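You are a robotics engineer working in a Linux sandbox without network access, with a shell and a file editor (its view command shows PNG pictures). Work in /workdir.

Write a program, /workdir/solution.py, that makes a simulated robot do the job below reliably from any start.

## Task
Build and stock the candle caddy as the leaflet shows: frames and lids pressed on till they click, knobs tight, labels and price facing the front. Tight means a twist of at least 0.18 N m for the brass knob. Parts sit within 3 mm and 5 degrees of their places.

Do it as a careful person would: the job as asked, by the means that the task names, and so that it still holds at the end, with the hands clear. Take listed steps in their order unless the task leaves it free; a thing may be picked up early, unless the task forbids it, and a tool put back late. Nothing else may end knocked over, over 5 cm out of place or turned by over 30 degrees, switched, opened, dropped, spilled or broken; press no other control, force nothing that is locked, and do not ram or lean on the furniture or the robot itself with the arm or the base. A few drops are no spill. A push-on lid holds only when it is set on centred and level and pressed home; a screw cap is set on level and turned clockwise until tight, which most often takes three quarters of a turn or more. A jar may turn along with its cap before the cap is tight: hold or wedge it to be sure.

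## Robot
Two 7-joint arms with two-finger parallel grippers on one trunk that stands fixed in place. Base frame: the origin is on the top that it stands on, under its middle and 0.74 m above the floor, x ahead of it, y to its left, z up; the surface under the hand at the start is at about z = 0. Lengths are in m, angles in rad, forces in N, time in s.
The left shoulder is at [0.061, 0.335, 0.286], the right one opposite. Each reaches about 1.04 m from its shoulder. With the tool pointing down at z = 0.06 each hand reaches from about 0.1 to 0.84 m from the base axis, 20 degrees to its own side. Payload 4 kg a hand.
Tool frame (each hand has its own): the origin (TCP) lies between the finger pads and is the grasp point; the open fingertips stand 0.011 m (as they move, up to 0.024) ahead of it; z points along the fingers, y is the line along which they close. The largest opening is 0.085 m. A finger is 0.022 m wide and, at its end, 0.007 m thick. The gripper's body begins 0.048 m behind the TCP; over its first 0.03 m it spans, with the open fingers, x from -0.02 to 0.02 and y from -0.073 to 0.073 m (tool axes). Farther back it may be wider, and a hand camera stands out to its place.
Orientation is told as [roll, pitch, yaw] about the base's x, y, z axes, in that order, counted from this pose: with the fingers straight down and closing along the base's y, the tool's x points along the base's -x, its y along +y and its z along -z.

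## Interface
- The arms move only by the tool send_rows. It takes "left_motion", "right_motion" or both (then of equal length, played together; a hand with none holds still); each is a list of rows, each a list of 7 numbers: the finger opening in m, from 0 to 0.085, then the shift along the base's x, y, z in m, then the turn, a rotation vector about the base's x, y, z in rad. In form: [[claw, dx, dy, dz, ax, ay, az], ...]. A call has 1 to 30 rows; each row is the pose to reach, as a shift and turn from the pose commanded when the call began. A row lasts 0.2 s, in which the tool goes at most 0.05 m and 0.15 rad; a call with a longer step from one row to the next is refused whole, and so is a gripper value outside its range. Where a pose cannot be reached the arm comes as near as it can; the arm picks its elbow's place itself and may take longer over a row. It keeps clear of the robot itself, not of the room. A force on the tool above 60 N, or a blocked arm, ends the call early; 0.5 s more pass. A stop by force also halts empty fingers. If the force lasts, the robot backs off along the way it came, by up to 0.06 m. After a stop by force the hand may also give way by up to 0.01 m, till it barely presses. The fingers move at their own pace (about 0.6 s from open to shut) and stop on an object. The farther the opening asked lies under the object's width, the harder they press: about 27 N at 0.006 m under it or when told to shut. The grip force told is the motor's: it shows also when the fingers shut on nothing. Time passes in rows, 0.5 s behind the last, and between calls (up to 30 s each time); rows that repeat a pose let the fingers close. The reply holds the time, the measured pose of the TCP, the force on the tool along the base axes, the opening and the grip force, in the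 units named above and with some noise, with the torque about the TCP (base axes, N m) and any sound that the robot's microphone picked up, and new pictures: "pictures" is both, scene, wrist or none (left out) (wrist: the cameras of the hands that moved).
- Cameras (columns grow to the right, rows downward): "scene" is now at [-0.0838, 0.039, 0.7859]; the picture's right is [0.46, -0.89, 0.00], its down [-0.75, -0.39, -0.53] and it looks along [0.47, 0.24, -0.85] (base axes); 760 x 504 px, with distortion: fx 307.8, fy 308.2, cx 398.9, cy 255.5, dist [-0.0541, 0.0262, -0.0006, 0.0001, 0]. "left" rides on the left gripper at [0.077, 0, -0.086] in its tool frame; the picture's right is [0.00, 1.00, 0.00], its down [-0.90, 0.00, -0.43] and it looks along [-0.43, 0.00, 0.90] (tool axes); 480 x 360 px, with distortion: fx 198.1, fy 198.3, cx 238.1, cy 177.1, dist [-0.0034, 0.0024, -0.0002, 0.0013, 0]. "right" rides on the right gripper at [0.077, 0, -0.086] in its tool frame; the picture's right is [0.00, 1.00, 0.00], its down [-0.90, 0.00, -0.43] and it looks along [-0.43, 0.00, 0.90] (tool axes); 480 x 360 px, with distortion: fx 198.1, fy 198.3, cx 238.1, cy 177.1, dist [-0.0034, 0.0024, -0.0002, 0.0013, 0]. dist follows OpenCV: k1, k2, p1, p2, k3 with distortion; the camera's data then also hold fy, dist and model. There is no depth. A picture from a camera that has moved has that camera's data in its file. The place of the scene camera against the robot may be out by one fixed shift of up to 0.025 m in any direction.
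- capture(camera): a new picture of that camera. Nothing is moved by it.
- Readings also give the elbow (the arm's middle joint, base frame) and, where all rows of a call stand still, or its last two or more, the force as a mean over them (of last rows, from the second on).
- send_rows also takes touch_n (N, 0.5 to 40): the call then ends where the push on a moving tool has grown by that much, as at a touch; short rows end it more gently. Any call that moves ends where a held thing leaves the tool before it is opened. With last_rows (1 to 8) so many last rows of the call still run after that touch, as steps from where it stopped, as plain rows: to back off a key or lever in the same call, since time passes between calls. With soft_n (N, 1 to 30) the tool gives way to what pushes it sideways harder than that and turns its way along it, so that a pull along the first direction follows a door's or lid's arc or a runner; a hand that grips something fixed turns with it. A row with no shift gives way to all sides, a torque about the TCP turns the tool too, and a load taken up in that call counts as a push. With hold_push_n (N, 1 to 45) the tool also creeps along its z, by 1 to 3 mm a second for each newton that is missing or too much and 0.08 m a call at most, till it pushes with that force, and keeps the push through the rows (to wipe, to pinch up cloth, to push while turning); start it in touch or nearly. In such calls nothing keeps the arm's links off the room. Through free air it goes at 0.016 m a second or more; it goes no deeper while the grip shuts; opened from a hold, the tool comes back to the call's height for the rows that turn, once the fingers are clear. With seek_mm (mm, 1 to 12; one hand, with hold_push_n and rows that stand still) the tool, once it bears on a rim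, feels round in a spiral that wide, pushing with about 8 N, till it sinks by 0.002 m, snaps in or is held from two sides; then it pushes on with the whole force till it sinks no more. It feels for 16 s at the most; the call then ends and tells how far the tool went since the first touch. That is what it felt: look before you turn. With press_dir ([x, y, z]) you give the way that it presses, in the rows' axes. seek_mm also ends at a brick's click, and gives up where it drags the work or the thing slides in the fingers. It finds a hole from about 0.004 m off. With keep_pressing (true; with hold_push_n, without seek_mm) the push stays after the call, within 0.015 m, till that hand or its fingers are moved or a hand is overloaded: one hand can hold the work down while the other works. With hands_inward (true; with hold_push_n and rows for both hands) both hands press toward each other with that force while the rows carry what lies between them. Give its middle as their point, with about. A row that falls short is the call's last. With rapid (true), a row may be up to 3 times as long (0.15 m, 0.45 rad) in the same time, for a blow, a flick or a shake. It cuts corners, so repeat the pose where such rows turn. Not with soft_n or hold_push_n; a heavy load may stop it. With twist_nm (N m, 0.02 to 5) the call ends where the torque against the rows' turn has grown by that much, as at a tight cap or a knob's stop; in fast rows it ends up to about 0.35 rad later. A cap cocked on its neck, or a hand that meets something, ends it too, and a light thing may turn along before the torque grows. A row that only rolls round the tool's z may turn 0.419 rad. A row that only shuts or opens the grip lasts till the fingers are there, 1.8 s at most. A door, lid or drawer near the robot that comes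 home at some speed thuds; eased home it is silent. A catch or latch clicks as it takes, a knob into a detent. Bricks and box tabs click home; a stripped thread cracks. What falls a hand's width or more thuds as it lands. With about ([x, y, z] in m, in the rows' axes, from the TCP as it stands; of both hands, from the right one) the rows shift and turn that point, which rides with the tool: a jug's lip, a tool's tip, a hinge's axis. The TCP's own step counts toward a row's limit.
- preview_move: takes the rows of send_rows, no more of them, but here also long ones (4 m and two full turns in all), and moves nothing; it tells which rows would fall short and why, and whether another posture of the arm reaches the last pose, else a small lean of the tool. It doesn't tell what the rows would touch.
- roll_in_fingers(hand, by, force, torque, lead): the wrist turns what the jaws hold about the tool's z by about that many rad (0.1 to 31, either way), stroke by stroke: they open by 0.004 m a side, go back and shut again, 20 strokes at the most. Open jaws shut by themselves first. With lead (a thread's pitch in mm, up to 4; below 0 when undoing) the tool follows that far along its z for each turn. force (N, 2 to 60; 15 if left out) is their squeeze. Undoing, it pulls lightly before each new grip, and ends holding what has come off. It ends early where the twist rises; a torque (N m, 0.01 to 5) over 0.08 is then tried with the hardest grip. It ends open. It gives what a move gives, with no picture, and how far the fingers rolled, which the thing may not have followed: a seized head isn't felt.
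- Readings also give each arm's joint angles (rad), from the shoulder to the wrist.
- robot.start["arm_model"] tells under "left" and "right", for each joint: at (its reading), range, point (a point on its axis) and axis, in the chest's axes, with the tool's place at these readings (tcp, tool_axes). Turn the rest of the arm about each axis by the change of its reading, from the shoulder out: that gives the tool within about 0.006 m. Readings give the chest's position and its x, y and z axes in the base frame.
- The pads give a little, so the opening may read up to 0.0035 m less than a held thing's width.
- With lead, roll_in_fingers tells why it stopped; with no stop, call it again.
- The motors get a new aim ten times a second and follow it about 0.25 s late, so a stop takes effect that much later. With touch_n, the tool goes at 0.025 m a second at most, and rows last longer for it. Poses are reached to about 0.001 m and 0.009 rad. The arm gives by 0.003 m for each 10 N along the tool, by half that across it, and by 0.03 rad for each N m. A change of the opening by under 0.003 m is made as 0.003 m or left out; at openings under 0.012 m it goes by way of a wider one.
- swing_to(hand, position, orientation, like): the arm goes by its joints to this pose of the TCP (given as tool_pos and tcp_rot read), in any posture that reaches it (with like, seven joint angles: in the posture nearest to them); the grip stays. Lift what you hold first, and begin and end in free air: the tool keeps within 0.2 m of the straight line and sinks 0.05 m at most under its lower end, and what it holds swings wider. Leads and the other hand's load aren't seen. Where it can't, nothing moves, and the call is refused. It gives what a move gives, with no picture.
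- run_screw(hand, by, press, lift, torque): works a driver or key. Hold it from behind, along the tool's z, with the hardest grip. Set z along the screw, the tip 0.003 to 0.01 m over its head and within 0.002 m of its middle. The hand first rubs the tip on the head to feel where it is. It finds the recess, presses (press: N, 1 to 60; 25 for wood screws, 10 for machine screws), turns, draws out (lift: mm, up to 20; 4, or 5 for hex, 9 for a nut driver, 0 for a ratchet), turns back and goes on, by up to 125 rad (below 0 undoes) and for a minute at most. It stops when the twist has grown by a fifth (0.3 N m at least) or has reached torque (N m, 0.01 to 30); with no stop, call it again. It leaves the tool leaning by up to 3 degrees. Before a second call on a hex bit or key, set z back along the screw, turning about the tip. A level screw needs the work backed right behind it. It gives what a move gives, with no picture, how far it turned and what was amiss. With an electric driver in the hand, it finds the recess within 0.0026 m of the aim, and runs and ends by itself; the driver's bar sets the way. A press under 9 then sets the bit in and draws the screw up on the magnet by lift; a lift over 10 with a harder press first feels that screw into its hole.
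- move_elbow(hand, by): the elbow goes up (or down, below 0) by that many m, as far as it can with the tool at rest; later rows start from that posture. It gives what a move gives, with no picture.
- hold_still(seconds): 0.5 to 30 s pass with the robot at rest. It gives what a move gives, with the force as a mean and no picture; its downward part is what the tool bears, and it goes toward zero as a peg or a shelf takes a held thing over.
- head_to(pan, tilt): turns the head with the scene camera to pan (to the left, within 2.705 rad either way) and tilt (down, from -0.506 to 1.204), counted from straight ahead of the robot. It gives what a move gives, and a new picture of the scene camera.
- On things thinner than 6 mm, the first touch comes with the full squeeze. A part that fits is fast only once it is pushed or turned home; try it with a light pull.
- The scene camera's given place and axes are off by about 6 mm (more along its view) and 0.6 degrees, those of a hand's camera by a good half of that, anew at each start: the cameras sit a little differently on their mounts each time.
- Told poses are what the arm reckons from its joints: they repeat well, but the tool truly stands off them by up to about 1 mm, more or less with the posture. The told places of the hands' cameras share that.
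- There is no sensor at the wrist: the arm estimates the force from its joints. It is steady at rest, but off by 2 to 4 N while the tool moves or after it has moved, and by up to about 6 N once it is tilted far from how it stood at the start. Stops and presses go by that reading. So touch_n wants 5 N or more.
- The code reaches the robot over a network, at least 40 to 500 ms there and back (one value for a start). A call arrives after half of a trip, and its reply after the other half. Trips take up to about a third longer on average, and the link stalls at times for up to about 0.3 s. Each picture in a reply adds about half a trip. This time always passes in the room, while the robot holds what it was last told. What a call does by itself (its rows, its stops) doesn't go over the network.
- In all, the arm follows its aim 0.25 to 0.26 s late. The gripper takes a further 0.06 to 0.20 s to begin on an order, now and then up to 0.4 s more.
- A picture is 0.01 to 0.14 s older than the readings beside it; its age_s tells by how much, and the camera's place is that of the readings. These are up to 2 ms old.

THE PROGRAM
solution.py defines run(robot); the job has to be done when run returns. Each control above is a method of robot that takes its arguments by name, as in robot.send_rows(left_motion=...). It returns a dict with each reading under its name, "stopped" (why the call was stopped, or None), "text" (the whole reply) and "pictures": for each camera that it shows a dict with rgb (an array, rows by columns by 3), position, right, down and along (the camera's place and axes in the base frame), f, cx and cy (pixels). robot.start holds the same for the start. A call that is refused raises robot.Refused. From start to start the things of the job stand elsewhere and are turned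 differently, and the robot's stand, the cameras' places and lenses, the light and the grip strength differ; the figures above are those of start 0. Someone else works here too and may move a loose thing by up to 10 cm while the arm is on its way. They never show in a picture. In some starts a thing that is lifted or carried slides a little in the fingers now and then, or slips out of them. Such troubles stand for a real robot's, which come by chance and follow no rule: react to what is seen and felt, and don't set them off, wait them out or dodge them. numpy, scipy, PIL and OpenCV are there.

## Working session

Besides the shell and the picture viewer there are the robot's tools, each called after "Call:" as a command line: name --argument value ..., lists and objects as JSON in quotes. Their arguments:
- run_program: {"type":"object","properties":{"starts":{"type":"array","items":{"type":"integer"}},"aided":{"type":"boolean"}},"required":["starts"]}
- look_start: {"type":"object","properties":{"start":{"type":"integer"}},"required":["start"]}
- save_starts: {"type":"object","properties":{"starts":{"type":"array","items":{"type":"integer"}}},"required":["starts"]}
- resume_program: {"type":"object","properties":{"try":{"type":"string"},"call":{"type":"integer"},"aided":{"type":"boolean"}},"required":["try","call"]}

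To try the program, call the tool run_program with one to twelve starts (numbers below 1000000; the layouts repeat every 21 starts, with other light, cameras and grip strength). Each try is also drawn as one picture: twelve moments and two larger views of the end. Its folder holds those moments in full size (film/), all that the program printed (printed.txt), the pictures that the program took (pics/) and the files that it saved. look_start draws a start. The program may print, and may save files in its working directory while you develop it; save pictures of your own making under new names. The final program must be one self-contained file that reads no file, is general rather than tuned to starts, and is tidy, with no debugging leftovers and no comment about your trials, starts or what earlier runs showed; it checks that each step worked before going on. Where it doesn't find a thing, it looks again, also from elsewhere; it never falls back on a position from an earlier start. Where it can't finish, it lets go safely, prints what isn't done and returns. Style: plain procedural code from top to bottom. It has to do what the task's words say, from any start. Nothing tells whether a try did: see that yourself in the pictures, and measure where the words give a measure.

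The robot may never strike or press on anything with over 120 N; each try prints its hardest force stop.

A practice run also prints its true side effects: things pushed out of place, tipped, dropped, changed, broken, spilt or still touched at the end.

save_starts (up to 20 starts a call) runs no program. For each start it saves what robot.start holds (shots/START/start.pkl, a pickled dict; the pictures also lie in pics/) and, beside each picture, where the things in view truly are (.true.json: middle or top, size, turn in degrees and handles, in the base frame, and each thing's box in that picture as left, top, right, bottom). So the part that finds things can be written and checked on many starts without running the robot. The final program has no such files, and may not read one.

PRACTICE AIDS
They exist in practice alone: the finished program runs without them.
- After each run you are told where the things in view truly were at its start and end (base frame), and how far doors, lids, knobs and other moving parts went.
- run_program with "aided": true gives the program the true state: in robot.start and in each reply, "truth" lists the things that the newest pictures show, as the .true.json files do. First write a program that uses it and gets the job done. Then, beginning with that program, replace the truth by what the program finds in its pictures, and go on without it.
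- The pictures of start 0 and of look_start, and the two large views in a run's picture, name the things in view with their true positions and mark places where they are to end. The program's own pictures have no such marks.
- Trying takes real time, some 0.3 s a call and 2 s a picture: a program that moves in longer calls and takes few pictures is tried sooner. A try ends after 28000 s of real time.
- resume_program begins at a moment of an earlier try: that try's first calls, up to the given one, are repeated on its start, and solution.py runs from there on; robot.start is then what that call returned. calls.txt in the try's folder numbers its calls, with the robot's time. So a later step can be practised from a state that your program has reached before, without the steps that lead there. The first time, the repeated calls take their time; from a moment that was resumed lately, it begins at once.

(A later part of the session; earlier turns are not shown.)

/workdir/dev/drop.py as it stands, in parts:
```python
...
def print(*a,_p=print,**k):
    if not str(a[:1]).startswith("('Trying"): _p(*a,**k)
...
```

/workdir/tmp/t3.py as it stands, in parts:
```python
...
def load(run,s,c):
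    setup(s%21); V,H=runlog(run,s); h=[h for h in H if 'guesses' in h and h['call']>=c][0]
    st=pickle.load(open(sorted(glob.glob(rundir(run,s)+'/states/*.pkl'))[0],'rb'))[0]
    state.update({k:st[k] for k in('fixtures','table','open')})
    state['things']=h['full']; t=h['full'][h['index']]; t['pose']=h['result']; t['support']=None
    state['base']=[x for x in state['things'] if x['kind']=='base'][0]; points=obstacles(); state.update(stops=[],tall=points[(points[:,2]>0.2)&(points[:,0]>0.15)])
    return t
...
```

```bash
cd /workdir && cat src/55_look.py; sed -n 1,60p src/90_run.py >/dev/null; grep -n "def persist" -A32 src/*.py | cut -d- -f3- | head -60
```

```text
# ---------------------------------------------------------------- looking at things

ON_TABLE = {"base": 1, "tier": 1, "bar": 1, "rack": 1, "lid": 5, "stand": 1, "knob": 2,
            "green candle": 2, "brown candle": 3}
IN_HOLDERS = {"rack": [("frame", (x, 0, 0.006)) for x in (-0.045, 0.045)], "stand": [("sign", (0, 0, 0.006))]}
STANDING = (0.008, 0.008, FIXED, FIXED, FIXED, 0.1)
LEAST_AGREEMENT = 0.55
# The ways in which a dropped part may come to rest on the table.
UPRIGHT, ON_SIDE, ON_BEVEL, ON_HEAD = np.eye(3), turn(y=PI / 2), turn(y=2.34), turn(y=PI)
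FALLS = {"candle": (UPRIGHT, ON_SIDE), "lid": (UPRIGHT, ON_SIDE, ON_HEAD), "frame": (ON_SIDE,),
         "knob": (UPRIGHT, ON_SIDE, ON_BEVEL, ON_HEAD), "sign": (turn(x=PI / 2), turn(x=-PI / 2)),
         "bar": (UPRIGHT, turn(x=PI / 2))}


def fits_lengthwise(view, thing, pose):
    """Whether a view shows the edges across a long part; its sides alone fit however far it has slid along."""
    if thing["kind"] == "tier" and distance(view["tool"], pose) < 0.04:        # its balusters are all alike
        side = np.sign(apply(inverse(pose), view["camera"][:3, 3])[0])
        points = [[(-side * x, y, 0.0055) for y in (-0.004, 0, 0.004)] for x in (0.023, 0.011)]
        wall_of_well, floor = sample(view["rgb"], project(view, apply(pose, points))).mean((1, 2))
        return wall_of_well < 0.55 * floor
    edges = find_edges(view, expected_edges(view, solids_of(thing), pose, surroundings(view, thing)), 2)
    along = unit(project(view, apply(pose, edges["points"] + (0.001, 0, 0))) - edges["pixels"])
    across = np.abs((along * edges["normal"]).sum(1)) > 0.7
    return edges["found"][across].sum() >= 0.5 * across.sum()


def home_in(view, thing, spread, pivot=None):
    """Fits a thing to a view, if need be from several first guesses. Returns its pose, or None if it isn't there."""
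    if pivot is None:
        pivot = middle_of(thing["kind"], thing["pose"]) if is_tipped(thing["pose"]) else thing["pose"]
    levers = np.r_[1, 1, 1, [np.linalg.norm(BOUNDS[thing["kind"]]["half"])] * 3]
    steps = [share * np.r_[corner, 0, 0, 0] * spread for corner in CORNERS for share in (0.5, 1.2)]
    steps += [share * step for step in np.diag(spread) for share in (-1.7, -0.8, 0.8, 1.7)]
    guesses = [np.zeros(6)]
    for step in sorted(steps, key=lambda step: np.linalg.norm(step * levers)):
        if np.linalg.norm((guesses - step) * levers, axis=1).min() > 0.0028:
            guesses.append(step)
    results = []
    for guess in guesses:
        results.append(fit([view], thing, spread, pivot, guess))
        if results[-1][1] > 0.93 and results[-1][2] >= 15:
            break
    pose, agreement, count = max(results, key=lambda r: r[1] * min(r[2], 30) - 100 * distance(r[0], thing["pose"]))
    lenient = count >= 40 and not (state["load"] and state["load"]["thing"] is thing)
    if count < 10 or agreement < (0.42 if lenient else LEAST_AGREEMENT):
        return None
    may_slide = thing["kind"] in ("bar", "tier") and pose[2, 3] < 0.02
    return None if may_slide and not fits_lengthwise(view, thing, pose) else pose


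def sight(view, thing, spread=STANDING, pivot=None):
    """Corrects a thing's pose by a view. If it isn't there, it counts as lost, or what it stands in does."""
    pose = home_in(view, thing, spread, pivot)
    if pose is None:
        thing["lost"] = not thing.get("placed")
        next(other for other in state["things"] if rests_on(thing, other) and not other["support"])["lost"] = True
        raise Mishap(f"the {thing['kind']} is not where it was")
    put(thing, pose)


def room_between(thing, other):
    return clearance([BOUNDS[thing["kind"]]], thing["pose"], apply(other["pose"], SURFACES[other["kind"]]))


def neighbours(thing):
    """What else stands on the table close to a thing, the nearest first."""
    others = [other for other in state["things"] if not other["support"] and not rests_on(thing, other)
              and (apart(other["pose"], thing["pose"]) < 0.11 or room_between(thing, other) < 0.04)]
    return sorted(others, key=lambda other: room_between(thing, other))


def sight_neighbours(view, thing):
    """Corrects the poses of a thing's neighbours, as far as a view shows them."""
    for other in neighbours(thing):
        pose = home_in(view, other, STANDING)
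        put(other, other["pose"] if pose is None else pose)


def viewpoints(hand, at, away, leans):
    """Clear tool poses, all round, from which a hand's camera sees a point."""
    target = np.array([0.077, 0, -0.086]) + away * np.array([-np.sin(0.35), 0, np.cos(0.35)])
    solids, points = moving_solids(hand, state["load"]), obstacles(state["load"] and state["load"]["thing"])
    poses = [pointing(at, heading, lean) @ frame(-target) for lean in leans for heading in around(16)]
    return [pose for pose in poses if posture(hand, pose) is not None and clearance(solids, pose, points) > 0.025]


def overviews(hand):
    """Takes views of the whole table, ring by ring, and yields all views so far after each ring."""
    views = []
    for radius, bearings in ((0.42, (1.1, 0.5, -0.1, -0.7, -1.25)), (0.27, (-1.0, -0.3, 0.4, 1.1)),
                             (0.54, (0.8, 0.2, -0.4, -1.0))):
        for bearing in bearings:
            bearing = bearing if hand == "left" else 0.7 - bearing / 2
            at = SHOULDER[hand][:2] + radius * np.array([np.cos(bearing), np.sin(bearing)])
            travel(hand, pointing((*at, 0.4), bearing, -0.12))
            views.append(take_view(hand))
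        yield views


def survey():
    """Finds all parts, and notes what else the hands have to keep clear of."""
    for strictness, views in zip((1, 0.8, 0.6), overviews("left")):
        found = []
        for kind, count in ON_TABLE.items():
            found += [{"kind": kind, "pose": pose, "support": None}
                      for pose in spot(views, kind, found, strictness)[:count]]
        if len(found) == sum(ON_TABLE.values()):
            break
    else:
        raise Mishap("some parts are not to be seen")
    state["things"] = found + [{"kind": kind, "pose": holder["pose"] @ frame(at), "support": holder,
                                "holder": (holder, frame(at))}
                               for holder in found for kind, at in IN_HOLDERS.get(holder["kind"], [])]
    fence_off()


def fence_off():
    """Notes where there is surely table, and the leaflet, which leans back behind all parts seen at the far left."""
    points = np.vstack([apply(thing["pose"], SURFACES[thing["kind"]]) for thing in state["things"]
                        if not thing.get("lost") and thing["pose"][2, 3] < 0.03])
    points = state["seen"] = np.vstack([state["seen"], points])
    state["table"] = cv2.convexHull(points[:, :2].astype(np.float32))
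    foot = points[points[:, 1] > 0.42, 0].min(initial=0.3) - 0.005
    leaflet = [(x, y, min(0.27, 1.6 * (foot - x)))
               for x in np.arange(foot, -0.1, -0.007) for y in np.arange(0.39, 0.86, 0.01)]
    state["fixtures"] = np.vstack([TRUNK, leaflet])
    state["open"] = TABLE_TOP & ((GRID[..., 0] > foot - 0.07) | (GRID[..., 1] < 0.37))


def calibrate(hand, base):
    """Finds how a camera truly sits on its hand, from views of the base taken all round."""
    poses = [pose for side in SIDES
             for pose in viewpoints(hand, apply(base["pose"], (0.07 * side, 0, 0.025)), 0.24, (0, -0.4, 0.4))]
    chosen = poses[:1]
    while 0 < len(chosen) < 8:
        chosen.append(max(poses, key=lambda pose: min(np.linalg.norm((pose - other)[:3] * (1, 1, 3, 8))
                                                      for other in chosen)))
    views = []
    for pose in sorted(chosen, key=lambda pose: posture(hand, pose)[6]):
        travel(hand, pose)
        views.append(take_view(hand))
    places = [home_in(view, base, (0.008, 0.008, 0.004, 0.01, 0.01, 0.1)) for view in views]
    change, agreement = np.zeros(12), 0                # of the camera's mount, then of the base's pose
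    spread = np.r_[[0.004] * 3, [0.008] * 3, 0.01, 0.01, FIXED, FIXED, FIXED, 0.1]
    for reach in (2, 5, 3, 2) if sum(place is not None for place in places) >= 3 else ():
        edges = [(view, find_edges(view, expected_edges(view, SHAPES["base"], place, surroundings(view, base)), reach))
                 for view, place in zip(views, places) if place is not None]

        def misfits(c):
            return [misses(view, some, base["pose"] @ nudge(c[6:]), SWELL, view["told"] @ nudge(c[:6]))[some["found"]]
                    for view, some in edges]

        for scale in (4, 1):
            change = solve(lambda c: np.concatenate(misfits(c)), change, spread, scale * reach / 6, 400)
        agreement = [np.mean(np.abs(misfit) < 0.8) for misfit in misfits(change)]
        views = [dict(view, camera=view["told"] @ nudge(change[:6])) for view in views]
        places = [base["pose"] @ nudge(change[6:])] * len(views)
    if np.median(agreement) < 0.7:
        base["lost"] = True
        raise Mishap(f"the {hand} camera's views of the base do not agree")
    state["mount"][hand] = nudge(change[:6])
    put(base, places[0])


def views_round(hand, at, away, leans):
    """Takes views of a point from three sides, and yields all views so far after each."""
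    views, first = [], heading_of(tool(hand))
    for side in (0, 2.1, -2.1):
        poses = [pose for pose in viewpoints(hand, at, away, leans)
                 if all(abs(wrap(heading_of(pose) - heading_of(view["tool"]))) > 0.6 for view in views)]
        if poses:
            travel(hand, min(poses, key=lambda pose: abs(wrap(heading_of(pose) - first - side))))
            views.append(take_view(hand))
            yield views


def read_mouth(views, candle):
    """Turns the pose of a lying candle so that its top is the end that the views show dark."""
    x, y = np.meshgrid(*[np.linspace(-0.013, 0.013, 7)] * 2)
    darker = 0
    for view, side in product(views, SIDES):
        end = np.dstack([x, y, 0 * x + 0.031 * (1 + side)])
        colours, weights = colours_at(view, candle, end, np.array([0, 0, side]))
        darker += side * (weights * (0.26 - colours.mean(2))).sum()
    if darker <= 0:
        turn_over(candle)


def turn_over(thing):
    """Swaps the top and the foot of a thing's pose."""
    thing["pose"] = thing["pose"] @ frame(2 * BOUNDS[thing["kind"]]["pose"][:3, 3] * (0, 0, 1), turn(y=PI))


def likely_rests(views, thing):
    """The ways in which the views suggest that a part may rest on the table, the likeliest first."""
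    kind = thing["kind"]
    known = [(SHAPES[other["kind"]], other["pose"]) for other in state["things"] if not rests_on(other, thing)]
    for view in views:
        view.setdefault("known", known)
    seen = [sighting for axes in FALLS[family(kind)] for sighting in sightings(views, kind, axes)[:3]]
    seen.sort(key=lambda sighting: -sighting[0])
    return [pose for score, pose in seen if score > 0.25 and colour_fits(views, kind, pose)]


def examine(hand, thing, guesses):
    """Looks closely at the first of some guesses how a part rests. Returns whether the views bear one out."""
    kind, was, results = thing["kind"], thing["pose"], []
    place, away = middle_of(kind, guesses[0]), max(0.22, 2.6 * np.linalg.norm(BOUNDS[kind]["half"]))
    views = max(views_round(hand, place[:3, 3], away, (0.3, 0)), key=len, default=[])
    if not views:
        return False
    for guess in guesses + likely_rests(views, thing):
        middle = middle_of(kind, guess)
        if apart(middle, place) > 0.03:
            continue
        for yaw in around(1 if abs(guess[2, 2]) > 0.95 else 12 if is_round(kind) else 2):
            thing["pose"] = middle @ frame(axes=turn(z=yaw)) @ inverse(middle) @ guess
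            results += [fit(views, thing, (0.008, 0.008, FIXED, FIXED, FIXED, 0.2), middle, np.r_[step, 0, 0, 0, 0])
                        for step in 0.005 * np.array([(0, 0), (1, 0), (-1, 0), (0, 1), (0, -1)])]
    thing["pose"] = was
    pose, agreement, count = max(results, key=lambda result: result[1] ** 2 * result[2] ** 0.5)
    blurred = family(kind) == "candle" and is_tipped(pose)         # by gloss and shade
    if not (agreement > 0.4 and count >= 50 if blurred else agreement > 0.65 and count >= 25):
        return False
    put(thing, pose)
    for view in views:
        sight_neighbours(view, thing)
    if blurred:
        read_mouth(views, thing)
    if kind == "sign" and is_tipped(pose) and read_price(views, thing) and thing["pose"][:3, 0] @ was[:3, 0] < 0:
        turn_over(thing)               # it topples round its length, which keeps its direction
    return True


def find_fallen(hand, thing, guesses, tried):
    """Examines the places of some guesses how a part rests, but for those tried before. Returns whether it is found."""
    for first, guess in enumerate(guesses):
        place = middle_of(thing["kind"], guess)
        if all(apart(place, other) > 0.02 for other in tried):
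            tried.append(place)
            if examine(hand, thing, guesses[first:]):
                return True
    return False


def find_moved(views, thing):
    """Looks in views for a thing that cannot fall over, turned as little as may be. Returns whether it is found."""
    kind, known = thing["kind"], [other for other in state["things"] if not rests_on(other, thing)]
    pose = home_in(views[-1], thing, STANDING)
    poses = [pose] if pose is not None else [
        place @ frame(axes=turn(z=flip))
        for place in spot(views, kind, known, 0.8)[:1] for flip in around(1 if kind == "base" else 2)]
    if poses:
        put(thing, min(poses, key=lambda pose: np.linalg.norm(turn_between(pose, thing["pose"]))))
    return bool(poses)


def search(hand, thing):
    """Finds a thing again that has been moved or dropped: first from close by, then from all over the table."""
    kind, was, tried = thing["kind"], thing["pose"], []
    for views in chain(views_round(hand, (*middle_of(kind, was)[:2, 3], 0), 0.42, (0, -0.3)), overviews(hand)):
        if family(kind) in FALLS:
            close_by = (was if thing["support"] else None, home_in(views[-1], thing, STANDING))
            guesses = [pose for pose in close_by if pose is not None] + likely_rests(views, thing)
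            found = find_fallen(hand, thing, guesses, tried)
        else:
            found = find_moved(views, thing)
        if found:
            stayed = distance(thing["pose"], was) < 0.005
            thing.update(lost=False, front=False, support=thing["support"] if stayed else None)
            fence_off()
            return
    raise Mishap(f"the {kind} is nowhere to be seen")


def colours_at(view, thing, points, normals):
    """The colours at a 2-d array of points on a thing, and how squarely the view shows each."""
    world, eye = apply(thing["pose"], points), view["camera"][:3, 3]
    pixels = project(view, world)
    depth = cast(view, [(SHAPES[thing["kind"]], thing["pose"])] + surroundings(view, thing), pixels)[1]
    shown = in_picture(view, pixels, 2) & (depth > np.linalg.norm(world - eye, axis=2) - 0.003)
    facing = (unit(eye - world) * (normals @ thing["pose"][:3, :3].T)).sum(2)
    return sample(view["rgb"], pixels) + 0.02, np.clip(facing - 0.15, 0, 1) * shown


def read_label(views, candle):
    """Turns a candle's pose so that its label faces -y. Returns whether the leaf on the label was measured."""
    glass, middle, foot = (0.013, 0.016, 0.057, 0.059), np.linspace(0.035, 0.049, 8), (0.024, 0.026)
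    angles, heights = np.meshgrid(around(180), np.r_[glass, middle, foot])
    normals = np.dstack([np.sin(angles), -np.cos(angles), np.zeros_like(angles)])
    paper = 0                          # above zero where the label's height is untinted, and lighter than the glass
    for view in views:
        colours, weights = colours_at(view, candle, 0.0235 * normals + heights[..., None] * (0, 0, 1), normals)
        redness, facing = np.log(colours[4:, :, 0] / colours[4:, :, 1]), weights[2:12].min(0)
        lighter = np.log(colours[4:12, :, 0].mean(0) / colours[:4, :, 0].mean(0))
        likeness = np.minimum((lighter - 0.13) / 0.08, (0.14 - np.abs(redness).min(0)) / 0.04)
        paper = paper + np.clip(likeness, -1, 1) * np.minimum(facing, 0.1)
    off = np.abs(wrap(angles[0][:, None] - angles[0]))
    direction = angles[0, np.argmax((paper * (np.clip(8 * (0.82 - off), 0, 1) + 0.05 * np.cos(off))).sum(1))]
    redness, shown, measured = redness[:8].mean(0), facing > 0, False
    for _ in range(3):
        off = wrap(angles[0] - direction)
        leaf, flanks = np.abs(off) < 0.4, (np.abs(np.abs(off) - 0.53) < 0.13) & shown
        if not flanks.any() or not shown[np.abs(off) < 0.3].all() or np.median(paper[flanks]) <= 0:
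            break
        excess = np.maximum(redness - np.median(redness[flanks]) - 0.04, 0) * leaf
        measured = excess.max() > 0.08
        if measured:
            direction += (excess * off).sum() / excess.sum()
    if measured or not candle.get("front"):
        candle["pose"] = candle["pose"] @ frame(axes=turn(z=direction))
    return measured


def read_price(views, sign):
    """Turns the sign's pose so that its slate face is at -y. Returns whether a face was seen."""
    x, z = np.meshgrid(np.linspace(-0.025, 0.025, 15), np.linspace(0.016, 0.03, 6))
    for side in SIDES:
        normals = np.dstack([0 * x, side + 0 * x, 0 * x])
        colours, weights = colours_at(views[-1], sign, np.dstack([x, 0.002 * side + 0 * x, z]), normals)
        if (weights > 0.1).mean() > 0.5:
            red, _, blue = np.median(colours[weights > 0.1], axis=0)
            if (red - blue < 0.13) != (side < 0):
                sign["pose"] = sign["pose"] @ frame(axes=turn(z=PI))
            return True
    return False


def find_front(hand, thing):
    """Looks at a candle or the sign from its likeliest front till that is known. Returns the view that tells."""
    read = read_price if thing["kind"] == "sign" else read_label
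    poses, views = viewpoints(hand, apply(thing["pose"], (0, 0, 0.035)), 0.21, (0.2, -0.1, -0.4)), []
    while poses and len(views) < 5:
        pose = min(poses, key=lambda pose: abs(wrap(heading_of(pose) - yaw_of(thing["pose"]) + PI / 2))
                   - 0.6 * (pose[:2, 2] @ -pose[:2, 0]))
        poses = [other for other in poses if abs(wrap(heading_of(other) - heading_of(pose))) > 0.3]
        travel(hand, pose)
        views.append(take_view(hand))
        sight(views[-1], thing)
        if read(views, thing):
            return views[-1]
    return None
src/70_handle.py:157:def persist(action, *arguments):
    """Does something, and begins it anew after a mishap."""
    points = obstacles()
    state.update(stops=[], tall=points[(points[:, 2] > 0.2) & (points[:, 0] > 0.15)])
    for state["mishaps"] in range(12):
        try:
            recover()
            return action(*arguments)
        except (Mishap, ValueError) as mishap:
            print(f"Trying again: {mishap}")
            last = mishap
    raise last
```

```bash
cd /workdir && python3 - <<'E'
from PIL import Image, ImageDraw
import glob,pickle
fs=sorted(glob.glob('runs/052_start168/pics/*_left.png'))
sel=[f for f in fs if 332<=int(f.split('/')[-1][:3])<=441]
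print(len(sel))
W=Image.new('RGB',(5*320,((len(sel)+4)//5)*240))
for i,f in enumerate(sel):
    im=Image.open(f).resize((320,240),Image.LANCZOS)
    ImageDraw.Draw(im).text((4,4),f.split('/')[-1][:3],fill='red')
    W.paste(im,((i%5)*320,(i//5)*240))
W.save('tmp/s168.png')
V,_=pickle.load(open('runs/049_start148/views.pkl','rb')); print(V[-1]['truth'][:2])
E
```

```text
23
[{'name': 'caddy base', 'centre': [0.306, 0.222, 0.018], 'size': [0.304, 0.114, 0.036], 'yaw': -107.0, 'tilt': 0, 'foot_top_z': [0.0, 0.036]}, {'name': 'upper tier', 'centre': [0.314, 0.219, 0.142], 'size': [0.316, 0.06, 0.027], 'yaw': 73.0, 'tilt': 0, 'foot_top_z': [0.128, 0.155]}]
```

View /workdir/tmp/s168.png

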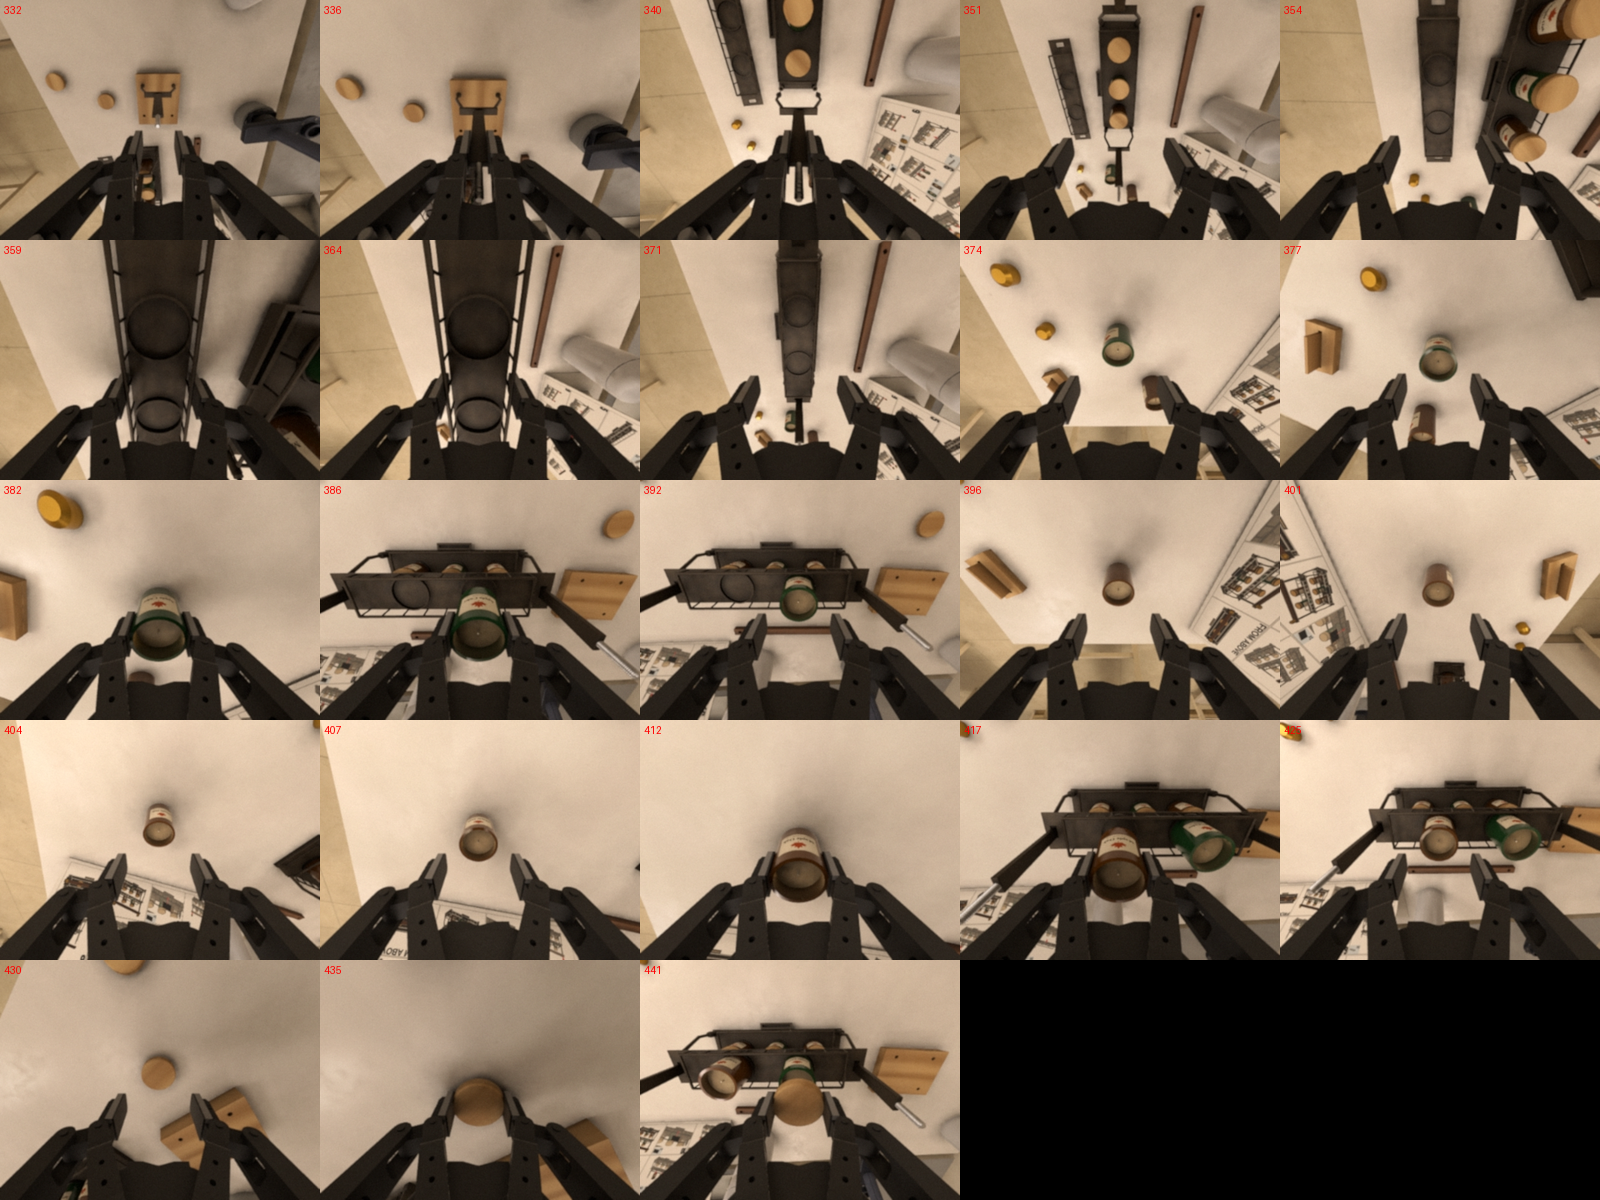

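```bash
cd /workdir && python3 - <<'E'
from PIL import Image, ImageDraw
import glob,pickle
fs=sorted(glob.glob('runs/052_start168/pics/*_left.png'))
sel=[f for f in fs if 449<=int(f.split('/')[-1][:3])<=607]
print(len(sel))
W=Image.new('RGB',(5*320,((len(sel)+4)//5)*240))
for i,f in enumerate(sel):
    im=Image.open(f).resize((320,240),Image.LANCZOS)
    ImageDraw.Draw(im).text((4,4),f.split('/')[-1][:3],fill='red')
    W.paste(im,((i%5)*320,(i//5)*240))
W.save('tmp/s168b.png')
E
```

```text
29
```

View /workdir/tmp/s168b.png

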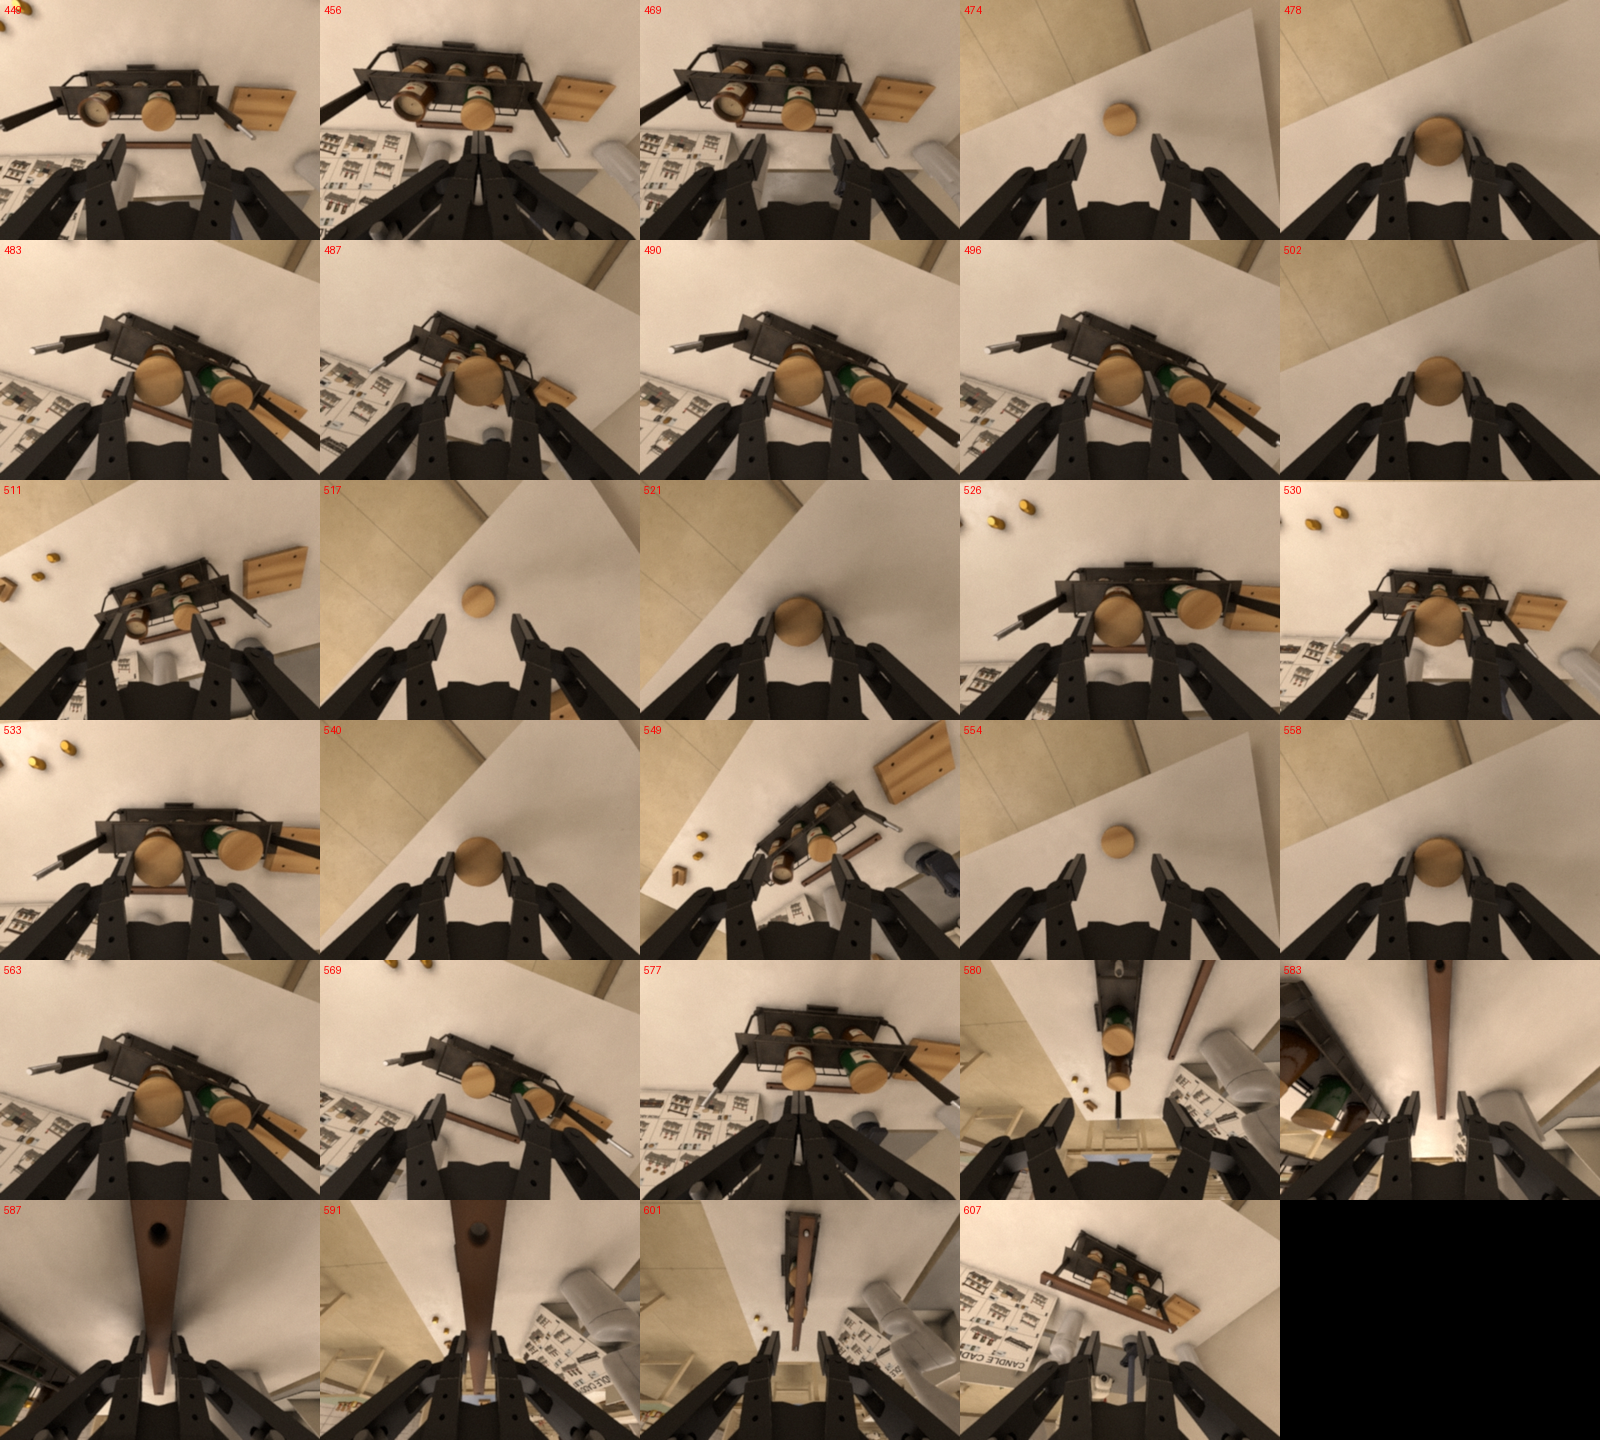

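```bash
cd /workdir && grep -h "MISHAP" runs/04[3459]_start*/log.txt | sed -E 's/call [0-9]+ //' | cut -c1-110 | sort | uniq -c | sort -rn | head -40; cat src/70_handle.py
```

```text
     11 !!! MISHAP ('the lid is nowhere to be seen',) search < recover < persist < run
      7 !!! MISHAP ('no hand can bring the brown candle to its place',) stopover < stand_up < take_up < bring < instal
      6 !!! MISHAP ('the lid is not where it was',) sight < approach < fetch < take_up < bring < install < act < persi
      6 !!! MISHAP ('the fingers have missed the lid',) fetch < take_up < bring < install < act < persist < run
      4 !!! MISHAP ('the green candle has slipped out',) follow < glide < rise < fetch < take_up < bring < install < a
      4 !!! MISHAP ('the fingers have missed the frame',) fetch < take_up < bring < install < act < persist < run
      4 !!! MISHAP ('the fingers have missed the brown candle',) fetch < carry < stand_up < take_up < bring < install 
      4 !!! MISHAP ('the fingers have missed the bar',) fetch < take_up < bring < install < act < persist < run
      3 !!! MISHAP ('the knob is not where it was',) sight < approach < fetch < take_up < bring < install < act < pers
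      3 !!! MISHAP ('the knob has slipped out',) follow < travel < set_down < bring < install < act < persist < run
      3 !!! MISHAP ('the green candle is not where it was',) sight < approach < fetch < take_up < bring < install < ac
      3 !!! MISHAP ('the brown candle is not where it was',) sight < approach < fetch < take_up < bring < install < ac
      3 !!! MISHAP ('the brown candle has slipped out',) follow < travel < set_down < bring < install < act < persist 
      3 !!! MISHAP ('the brown candle has slipped out',) follow < glide < rise < fetch < take_up < bring < install < a
      3 !!! MISHAP ('the bar has slipped out',) follow < glide < rise < fetch < take_up < bring < install < act < pers
      2 !!! MISHAP ('the tier is not where it was',) sight < approach < fetch < take_up < bring < install < act < pers
      2 !!! MISHAP ('the tier has shifted in the fingers',) check_load < set_down < bring < install < act < persist < 
      2 !!! MISHAP ('the knob has slipped out',) follow < glide < rise < fetch < take_up < bring < install < act < per
      2 !!! MISHAP ('the frame has slipped out',) follow < glide < rise < fetch < take_up < bring < install < act < pe
      2 !!! MISHAP ('the fingers have missed the tier',) fetch < take_up < bring < install < act < persist < run
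      2 !!! MISHAP ('the fingers have missed the knob',) fetch < take_up < bring < install < act < persist < run
      2 !!! MISHAP ('the bar is not where it was',) sight < approach < fetch < take_up < bring < install < act < persi
      2 !!! MISHAP ("the left camera's views of the base do not agree",) calibrate < act < persist < run
      1 !!! MISHAP ('the tier has slipped out',) follow < glide < rise < fetch < take_up < bring < install < act < per
      1 !!! MISHAP ('the tier has shifted in the fingers',) check_load < set_down < put_back < recover < persist < run
      1 !!! MISHAP ('the right hand fell short',) follow < travel < approach < fetch < take_up < bring < install < act
      1 !!! MISHAP ('the lid has slipped out',) follow < lower < set_down < bring < install < act < persist < run
      1 !!! MISHAP ('the left hand fell short',) follow < glide < rise < bring < install < act < persist < run
      1 !!! MISHAP ('the green candle is not where it was',) sight < find_front < front_known < take_up < bring < inst
      1 !!! MISHAP ('the frame has shifted in the fingers',) check_load < set_down < bring < install < act < persist <
      1 !!! MISHAP ('the candle does not stand true',) true_up < install < act < persist < run


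# ---------------------------------------------------------------- taking and setting down

NEARBY = (0.002, 0.002, FIXED, FIXED, FIXED, 0.01)
PERCHED = (0.0005, 0.002, 0.003, 0.02, 0.02, 0.01)
LEANING = (0.002, 0.0005, FIXED, 0.1, FIXED, 0.01)
IN_FINGERS = (0.0007, 0.0005, 0.005, 0.015, 0.04, 0.01)     # a load slides down, or swings between the pads
HIDING = ("tier", "bar", "knob")       # in the hand, these hide their seats
PROBES = [0.0013 * side * np.array([x, y, 0])
          for x, y in ((0, 0), (0, 1), (1, 0), (0, 2), (1.2, 1.2), (1.2, -1.2), (2, 0)) for side in SIDES]


def place_of(support, seat):
    return support["pose"] @ seat if support else seat


def approach(thing, goal):
    """Brings a hand over a thing, as far as need be for the thing to be seen. Returns the way it is to be taken."""
    how, hand = handling_of(thing), None
    for _ in range(4):
        way = plan(thing, goal)
        if way is None:
            break
        if hand == way["hand"] and np.linalg.norm(turn_between(tool(hand), way["grasp"])) < 0.45:
            return way
        hand = way["hand"]
        travel(hand, above(way["grasp"], how.lift), min(OPEN, how.width + SPARE))
        if is_tipped(thing["pose"], goal):
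            return way
        view = take_view(hand)
        sight_neighbours(view, thing)
        sight(view, thing)
    raise Mishap(f"the {thing['kind']} cannot be taken as it stands")


def fetch(thing, goal):
    """Takes a thing up with a grip in which it can be set down at goal."""
    how, way, tipped = handling_of(thing), approach(thing, goal), is_tipped(thing["pose"], goal)
    hand, grasp, pose = way["hand"], way["grasp"], None
    unseen = tipped or (thing["kind"] == "sign" and way["grip"][2, 2] > -0.94)     # too flat a view to measure it
    thing["pose"] = grasp @ inverse(way["grip"])       # a part that fits in several directions has no front of its own
    if not lower(hand, grasp) or distance(tool(hand), grasp) < 0.003:
        settle(hand, grasp, 0.001)
        width = set_gap(hand, how.width - SQUEEZE)
        if abs(width - how.width) < 0.003:
            pose = tool(hand) @ inverse(way["grip"]) if unseen else home_in(take_view(hand), thing, NEARBY)
    if pose is None:
        thing["lost"] = tipped
        set_gap(hand, min(OPEN, how.width + SPARE))
        rise(hand, above(grasp, how.lift)[2, 3] - tool(hand)[2, 3])
        raise Mishap(f"the fingers have missed the {thing['kind']}")
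    state["load"] = {"thing": thing, "hand": hand, "held": inverse(tool(hand)) @ pose, "width": width, "tries": 0,
                     "from": (thing["support"], inverse(place_of(thing["support"], np.eye(4))) @ pose),
                     "unseen": unseen}
    thing.update(support=None, hand=hand, grip=inverse(pose) @ tool(hand))
    rise(hand, how.lift)


def check_load(view):
    """Measures how the load sits in the fingers now."""
    load = state["load"]
    thing, here = load["thing"], view["tool"]
    spread = np.array(IN_FINGERS) * ((0.4, 1, 1, 1, 0.25, 1) if thing["kind"] == "sign" else 1)     # only its top shows
    put(thing, here @ load.get("first measured", load["held"]))        # so that the errors of many looks don't add up
    pose = home_in(view, thing, spread, pointing(here[:3, 3], heading_of(here)))
    if pose is None:
        raise Mishap(f"the {thing['kind']} has shifted in the fingers")
    put(thing, pose)
    if family(thing["kind"]) == "candle" and thing.get("front"):
        read_label([view], thing)
    load["held"] = inverse(here) @ thing["pose"]
    load.setdefault("first measured", load["held"])


def set_down(support, seat):
    """Lowers the load into its seat on a support, or onto the table, and keeps hold of it."""
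    load = state["load"]
    hand, how, load["to"] = load["hand"], handling_of(load["thing"]), (support, seat)
    travel(hand, above(place_of(support, seat) @ inverse(load["held"]), how.hover))
    for probe in PROBES[load["thing"].get("misplaced", 0):]:
        view = take_view(hand)
        if not load["unseen"]:
            check_load(view)
        if support and load["thing"]["kind"] not in HIDING:
            sight(view, support, NEARBY, place_of(support, seat))
        goal = place_of(support, seat @ frame(probe)) @ inverse(load["held"])
        if np.linalg.norm(turn_between(tool(hand), goal)) > 0.25:
            travel(hand, above(goal, how.hover))
        over = above(goal, how.entry + 0.004)
        landed = lower(hand, over)
        if not landed:
            settle(hand, over, 0.0006, load["held"][:3, 3])
            near = above(state["aim"][hand], -how.entry)
            landed = follow(hand, line(state["aim"][hand], near, 0.02) + line(near, above(near, -0.013), 0.00105),
                            touch_n=TOUCH)
        if landed and tool(hand)[2, 3] - goal[2, 3] < (how.depth if support else 0.01):
            return
        rise(hand, goal[2, 3] + how.hover - tool(hand)[2, 3])
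    raise Mishap(f"the {load['thing']['kind']} does not go into its place")


def let_go(support, seat):
    """Opens the fingers on a load that stands in its seat, and takes the hand up."""
    load, state["load"] = state["load"], None
    thing, how = load["thing"], handling_of(load["thing"])
    put(thing, place_of(support, seat))
    thing["support"] = support
    set_gap(load["hand"], min(OPEN, how.width + SPARE))
    rise(load["hand"], how.lift)


def put_back():
    """Returns the load to where it was taken from; by feel, if it sits too askew to be measured."""
    load = state["load"]
    thing, hand, (support, seat) = load["thing"], load["hand"], load["from"]
    if load["tries"] < 3 and holding():
        set_down(support, seat)
    else:
        grasp = place_of(support, seat) @ thing["grip"]
        load.update(tries=3, width=float(reading(hand, "finger_gap")), held=above(inverse(thing["grip"]), 0.04))
        travel(hand, above(grasp, handling_of(thing).lift + 0.02))
        settle(hand, state["aim"][hand], 0.0006)
        glide(hand, above(grasp, -0.003), 0.003, touch_n=TOUCH)
        thing["lost"] = True
    let_go(support, seat)


def note_drop(load):
    """Notes where a load that has slipped out is likeliest to be: in the seat below it, or else on the table."""
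    state["load"], thing = None, load["thing"]
    on_table = None, upright(*thing["pose"][:2, 3], 0, yaw_of(thing["pose"]))
    support, seat = next(place for place in (load.get("to", load["from"]), load["from"], on_table)
                         if apart(thing["pose"], place_of(*place)) < 0.02)
    put(thing, place_of(support, seat))
    arrived = seat is thing.get("seat") and thing["kind"] not in ("frame", "knob")     # these go home only in the hand
    thing.update(support=support, lost=not arrived, placed=arrived, fast=False)


def recover():
    """Sorts out what a mishap has left: a load that is gone or will not go in, and things that are lost."""
    load = state["load"]
    if load:
        call("hold_still", seconds=0.5)
    if load and reading(load["hand"], "finger_gap") < state["gap"][load["hand"]] + 0.002:
        note_drop(load)
        rise(load["hand"], 0.05)
    elif load:
        load["tries"] += 1
        if load["tries"] > 1 or not holding():
            put_back()
    for thing in state["things"]:
        if thing.get("lost"):
            search(state["load"]["hand"] if state["load"] else "left", thing)


def persist(action, *arguments):
    """Does something, and begins it anew after a mishap."""
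    points = obstacles()
    state.update(stops=[], tall=points[(points[:, 2] > 0.2) & (points[:, 0] > 0.15)])
    for state["mishaps"] in range(12):
        try:
            recover()
            return action(*arguments)
        except (Mishap, ValueError) as mishap:
            print(f"Trying again: {mishap}")
            last = mishap
    raise last
```

```bash
cd /workdir && python3 - <<'E'
from PIL import Image, ImageDraw
import glob,pickle
fs=sorted(glob.glob('runs/052_start20/pics/*_left.png'))+sorted(glob.glob('runs/052_start20/pics/*_right.png'))
fs=sorted(fs,key=lambda f:f.split('/')[-1])
print(' '.join(f.split('/')[-1][:5] for f in fs))
E
sed -n 150,420p runs/052_start20/calls.txt | awk '{printf "%s:%s:%s ", $1,$2,substr($4,1,4)}' | cut -c1-4500
```

```text
000_l 000_r 007_l 010_l 014_l 017_l 021_l 029_r 034_r 040_r 045_r 050_r 055_r 061_r 066_r 075_l 079_l 083_l 086_l 092_l 096_l 100_l 103_l 107_l 110_l 113_l 117_l 120_l 124_l 128_l 134_l 144_l 151_l 157_l 160_l 165_l 169_l 177_l 180_l 185_l 189_l 192_l 197_l 202_l 212_l 215_l 219_l 222_l 226_l 231_l 237_l 240_l 245_l 249_l 255_l 263_l 272_l 277_l 281_l 286_l 293_l 300_l 304_l 309_l 314_l 322_l 328_l 335_l 341_l 346_l 352_l 359_l 367_l 374_l 381_l 386_l 392_l 397_l 405_l 413_l 419_l 424_l 430_l 438_l 447_l 451_l 456_l 460_l 468_l 472_l 477_l 488_l 491_l 495_l 500_l 505_l 511_l 519_l 525_l 531_l 537_l 540_l 544_l 548_l 551_l 556_l 561_l 567_l 571_l 575_l 578_l 583_l 588_l 596_l 601_l 606_l 612_l 618_l 625_l 630_l 634_l 641_l 647_l 654_l 657_l 660_l 664_l 668_l 676_l 679_l 682_l 687_l 690_l 693_l 699_l 703_l 709_l 715_l 721_l 729_l 774_l 777_l 781_l 785_l 790_l 795_l 838_l 841_l 846_l 851_l 857_l
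150:258.7:capt 151:263.6:send 152:265.3:send 153:266.4:hold 154:266.5:capt 155:268.6:send 156:270.5:move 157:271.6:hold 158:271.7:capt 159:273.5:send 160:274.5:hold 161:274.6:capt 162:279.0:send 163:280.7:send 164:281.7:hold 165:281.8:capt 166:284.1:send 167:289.0:send 168:290.7:send 169:291.8:hold 170:291.8:capt 171:294.0:send 172:294.7:send 173:295.5:send 174:296.2:send 175:298.2:send 176:299.4:send 177:300.9:send 178:302.0:hold 179:302.1:capt 180:306.6:send 181:307.6:hold 182:307.7:capt 183:311.2:send 184:312.2:hold 185:312.3:capt 186:313.9:send 187:315.0:hold 188:315.1:capt 189:319.2:send 190:320.9:send 191:322.0:hold 192:322.0:capt 193:323.6:send 194:326.9:send 195:328.0:hold 196:328.1:capt 197:330.4:send 198:332.5:send 199:333.4:send 200:334.8:send 201:335.9:hold 202:335.9:capt 203:340.2:send 204:341.3:hold 205:341.4:capt 206:345.8:send 207:347.4:send 208:348.5:hold 209:348.5:capt 210:350.1:send 211:352.5:send 212:353.6:hold 213:353.7:capt 214:355.7:send 215:357.8:send 216:358.7:send 217:360.3:send 218:361.3:hold 219:361.4:capt 220:363.0:send 221:365.8:send 222:368.3:send 223:369.6:send 224:371.6:send 225:372.7:hold 226:372.7:capt 227:374.1:send 228:377.5:send 229:379.0:send 230:379.8:send 231:380.9:send 232:382.3:send 233:383.5:send 234:384.6:hold 235:384.6:capt 236:387.9:send 237:388.7:send 238:389.8:hold 239:389.9:capt 240:393.6:send 241:395.3:send 242:396.4:hold 243:396.4:capt 244:397.9:send 245:400.0:send 246:401.3:send 247:402.4:hold 248:402.5:capt 249:404.4:send 250:406.4:send 251:407.4:send 252:408.8:send 253:409.9:hold 254:409.9:capt 255:411.4:send 256:414.1:send 257:416.7:send 258:417.9:send 259:419.1:send 260:420.1:hold 261:420.2:capt 262:423.2:send 263:425.0:send 264:426.0:hold 265:426.1:capt 266:429.9:send 267:431.5:send 268:432.5:hold 269:432.6:capt 270:434.1:send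 271:436.1:send 272:438.5:send 273:439.6:hold 274:439.6:capt 275:441.7:send 276:442.4:send 277:443.2:send 278:444.0:send 279:445.1:send 280:446.1:send 281:447.2:hold 282:447.2:capt 283:449.1:send 284:449.9:send 285:451.6:send 286:452.5:send 287:453.6:hold 288:453.7:capt 289:455.5:send 290:456.3:send 291:457.8:send 292:458.8:send 293:459.8:hold 294:459.9:capt 295:461.9:send 296:462.7:send 297:463.9:send 298:464.9:send 299:465.9:hold 300:466.0:capt 301:467.9:send 302:469.5:send 303:470.4:send 304:471.5:hold 305:471.6:capt 306:473.4:send 307:474.3:send 308:475.5:send 309:476.5:send 310:477.5:hold 311:477.6:capt 312:479.6:send 313:480.4:send 314:482.1:send 315:483.1:send 316:484.2:hold 317:484.2:capt 318:486.3:send 319:487.0:send 320:487.8:send 321:488.6:send 322:490.2:send 323:491.2:send 324:492.2:hold 325:492.3:capt 326:494.1:send 327:494.9:send 328:495.7:send 329:497.2:send 330:498.1:send 331:499.2:hold 332:499.3:capt 333:501.1:send 334:501.9:send 335:503.6:send 336:504.5:send 337:505.6:hold 338:505.6:capt 339:507.5:send 340:509.1:send 341:510.1:send 342:511.1:hold 343:511.2:capt 344:513.0:send 345:513.8:send 346:515.2:send 347:516.2:send 348:517.2:hold 349:517.3:capt 350:519.3:send 351:520.9:send 352:521.8:send 353:522.9:hold 354:523.0:capt 355:524.9:send 356:525.6:send 357:526.8:send 358:527.8:send 359:528.8:hold 360:529.6:send 361:530.7:hold 362:530.7:capt 363:532.8:send 364:533.5:send 365:534.3:send 366:535.9:send 367:536.9:send 368:537.9:hold 369:538.0:capt 370:539.9:send 371:540.6:send 372:542.2:send 373:543.1:send 374:544.2:hold 375:544.3:capt 376:546.3:send 377:547.8:send 378:548.8:send 379:549.8:hold 380:549.9:capt 381:551.8:send 382:553.2:send 383:554.2:send 384:555.6:send 385:556.6:hold 386:556.7:capt 387:558.1:send 388:560.9:send 389:563.5:send 390:564.7:send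 391:565.9:send 392:567.0:hold 393:567.0:capt 394:569.2:send 395:572.6:send 396:574.4:send 397:575.2:send 398:576.4:send 399:577.7:send 400:578.9:send 401:580.0:hold 402:580.1:capt 403:585.6:send 404:586.4:send 405:587.4:hold 406:587.5:capt 407:591.8:send 408:593.1:send 409:594.2:hold 410:594.2:capt 411:596.0:send 412:598.0:send 413:599.0:hold 414:599.1:capt 415:600.9:send 416:603.6:send 417:606.2:send 418:608.2:send 419:609.8:send 420:612.8:send 
```

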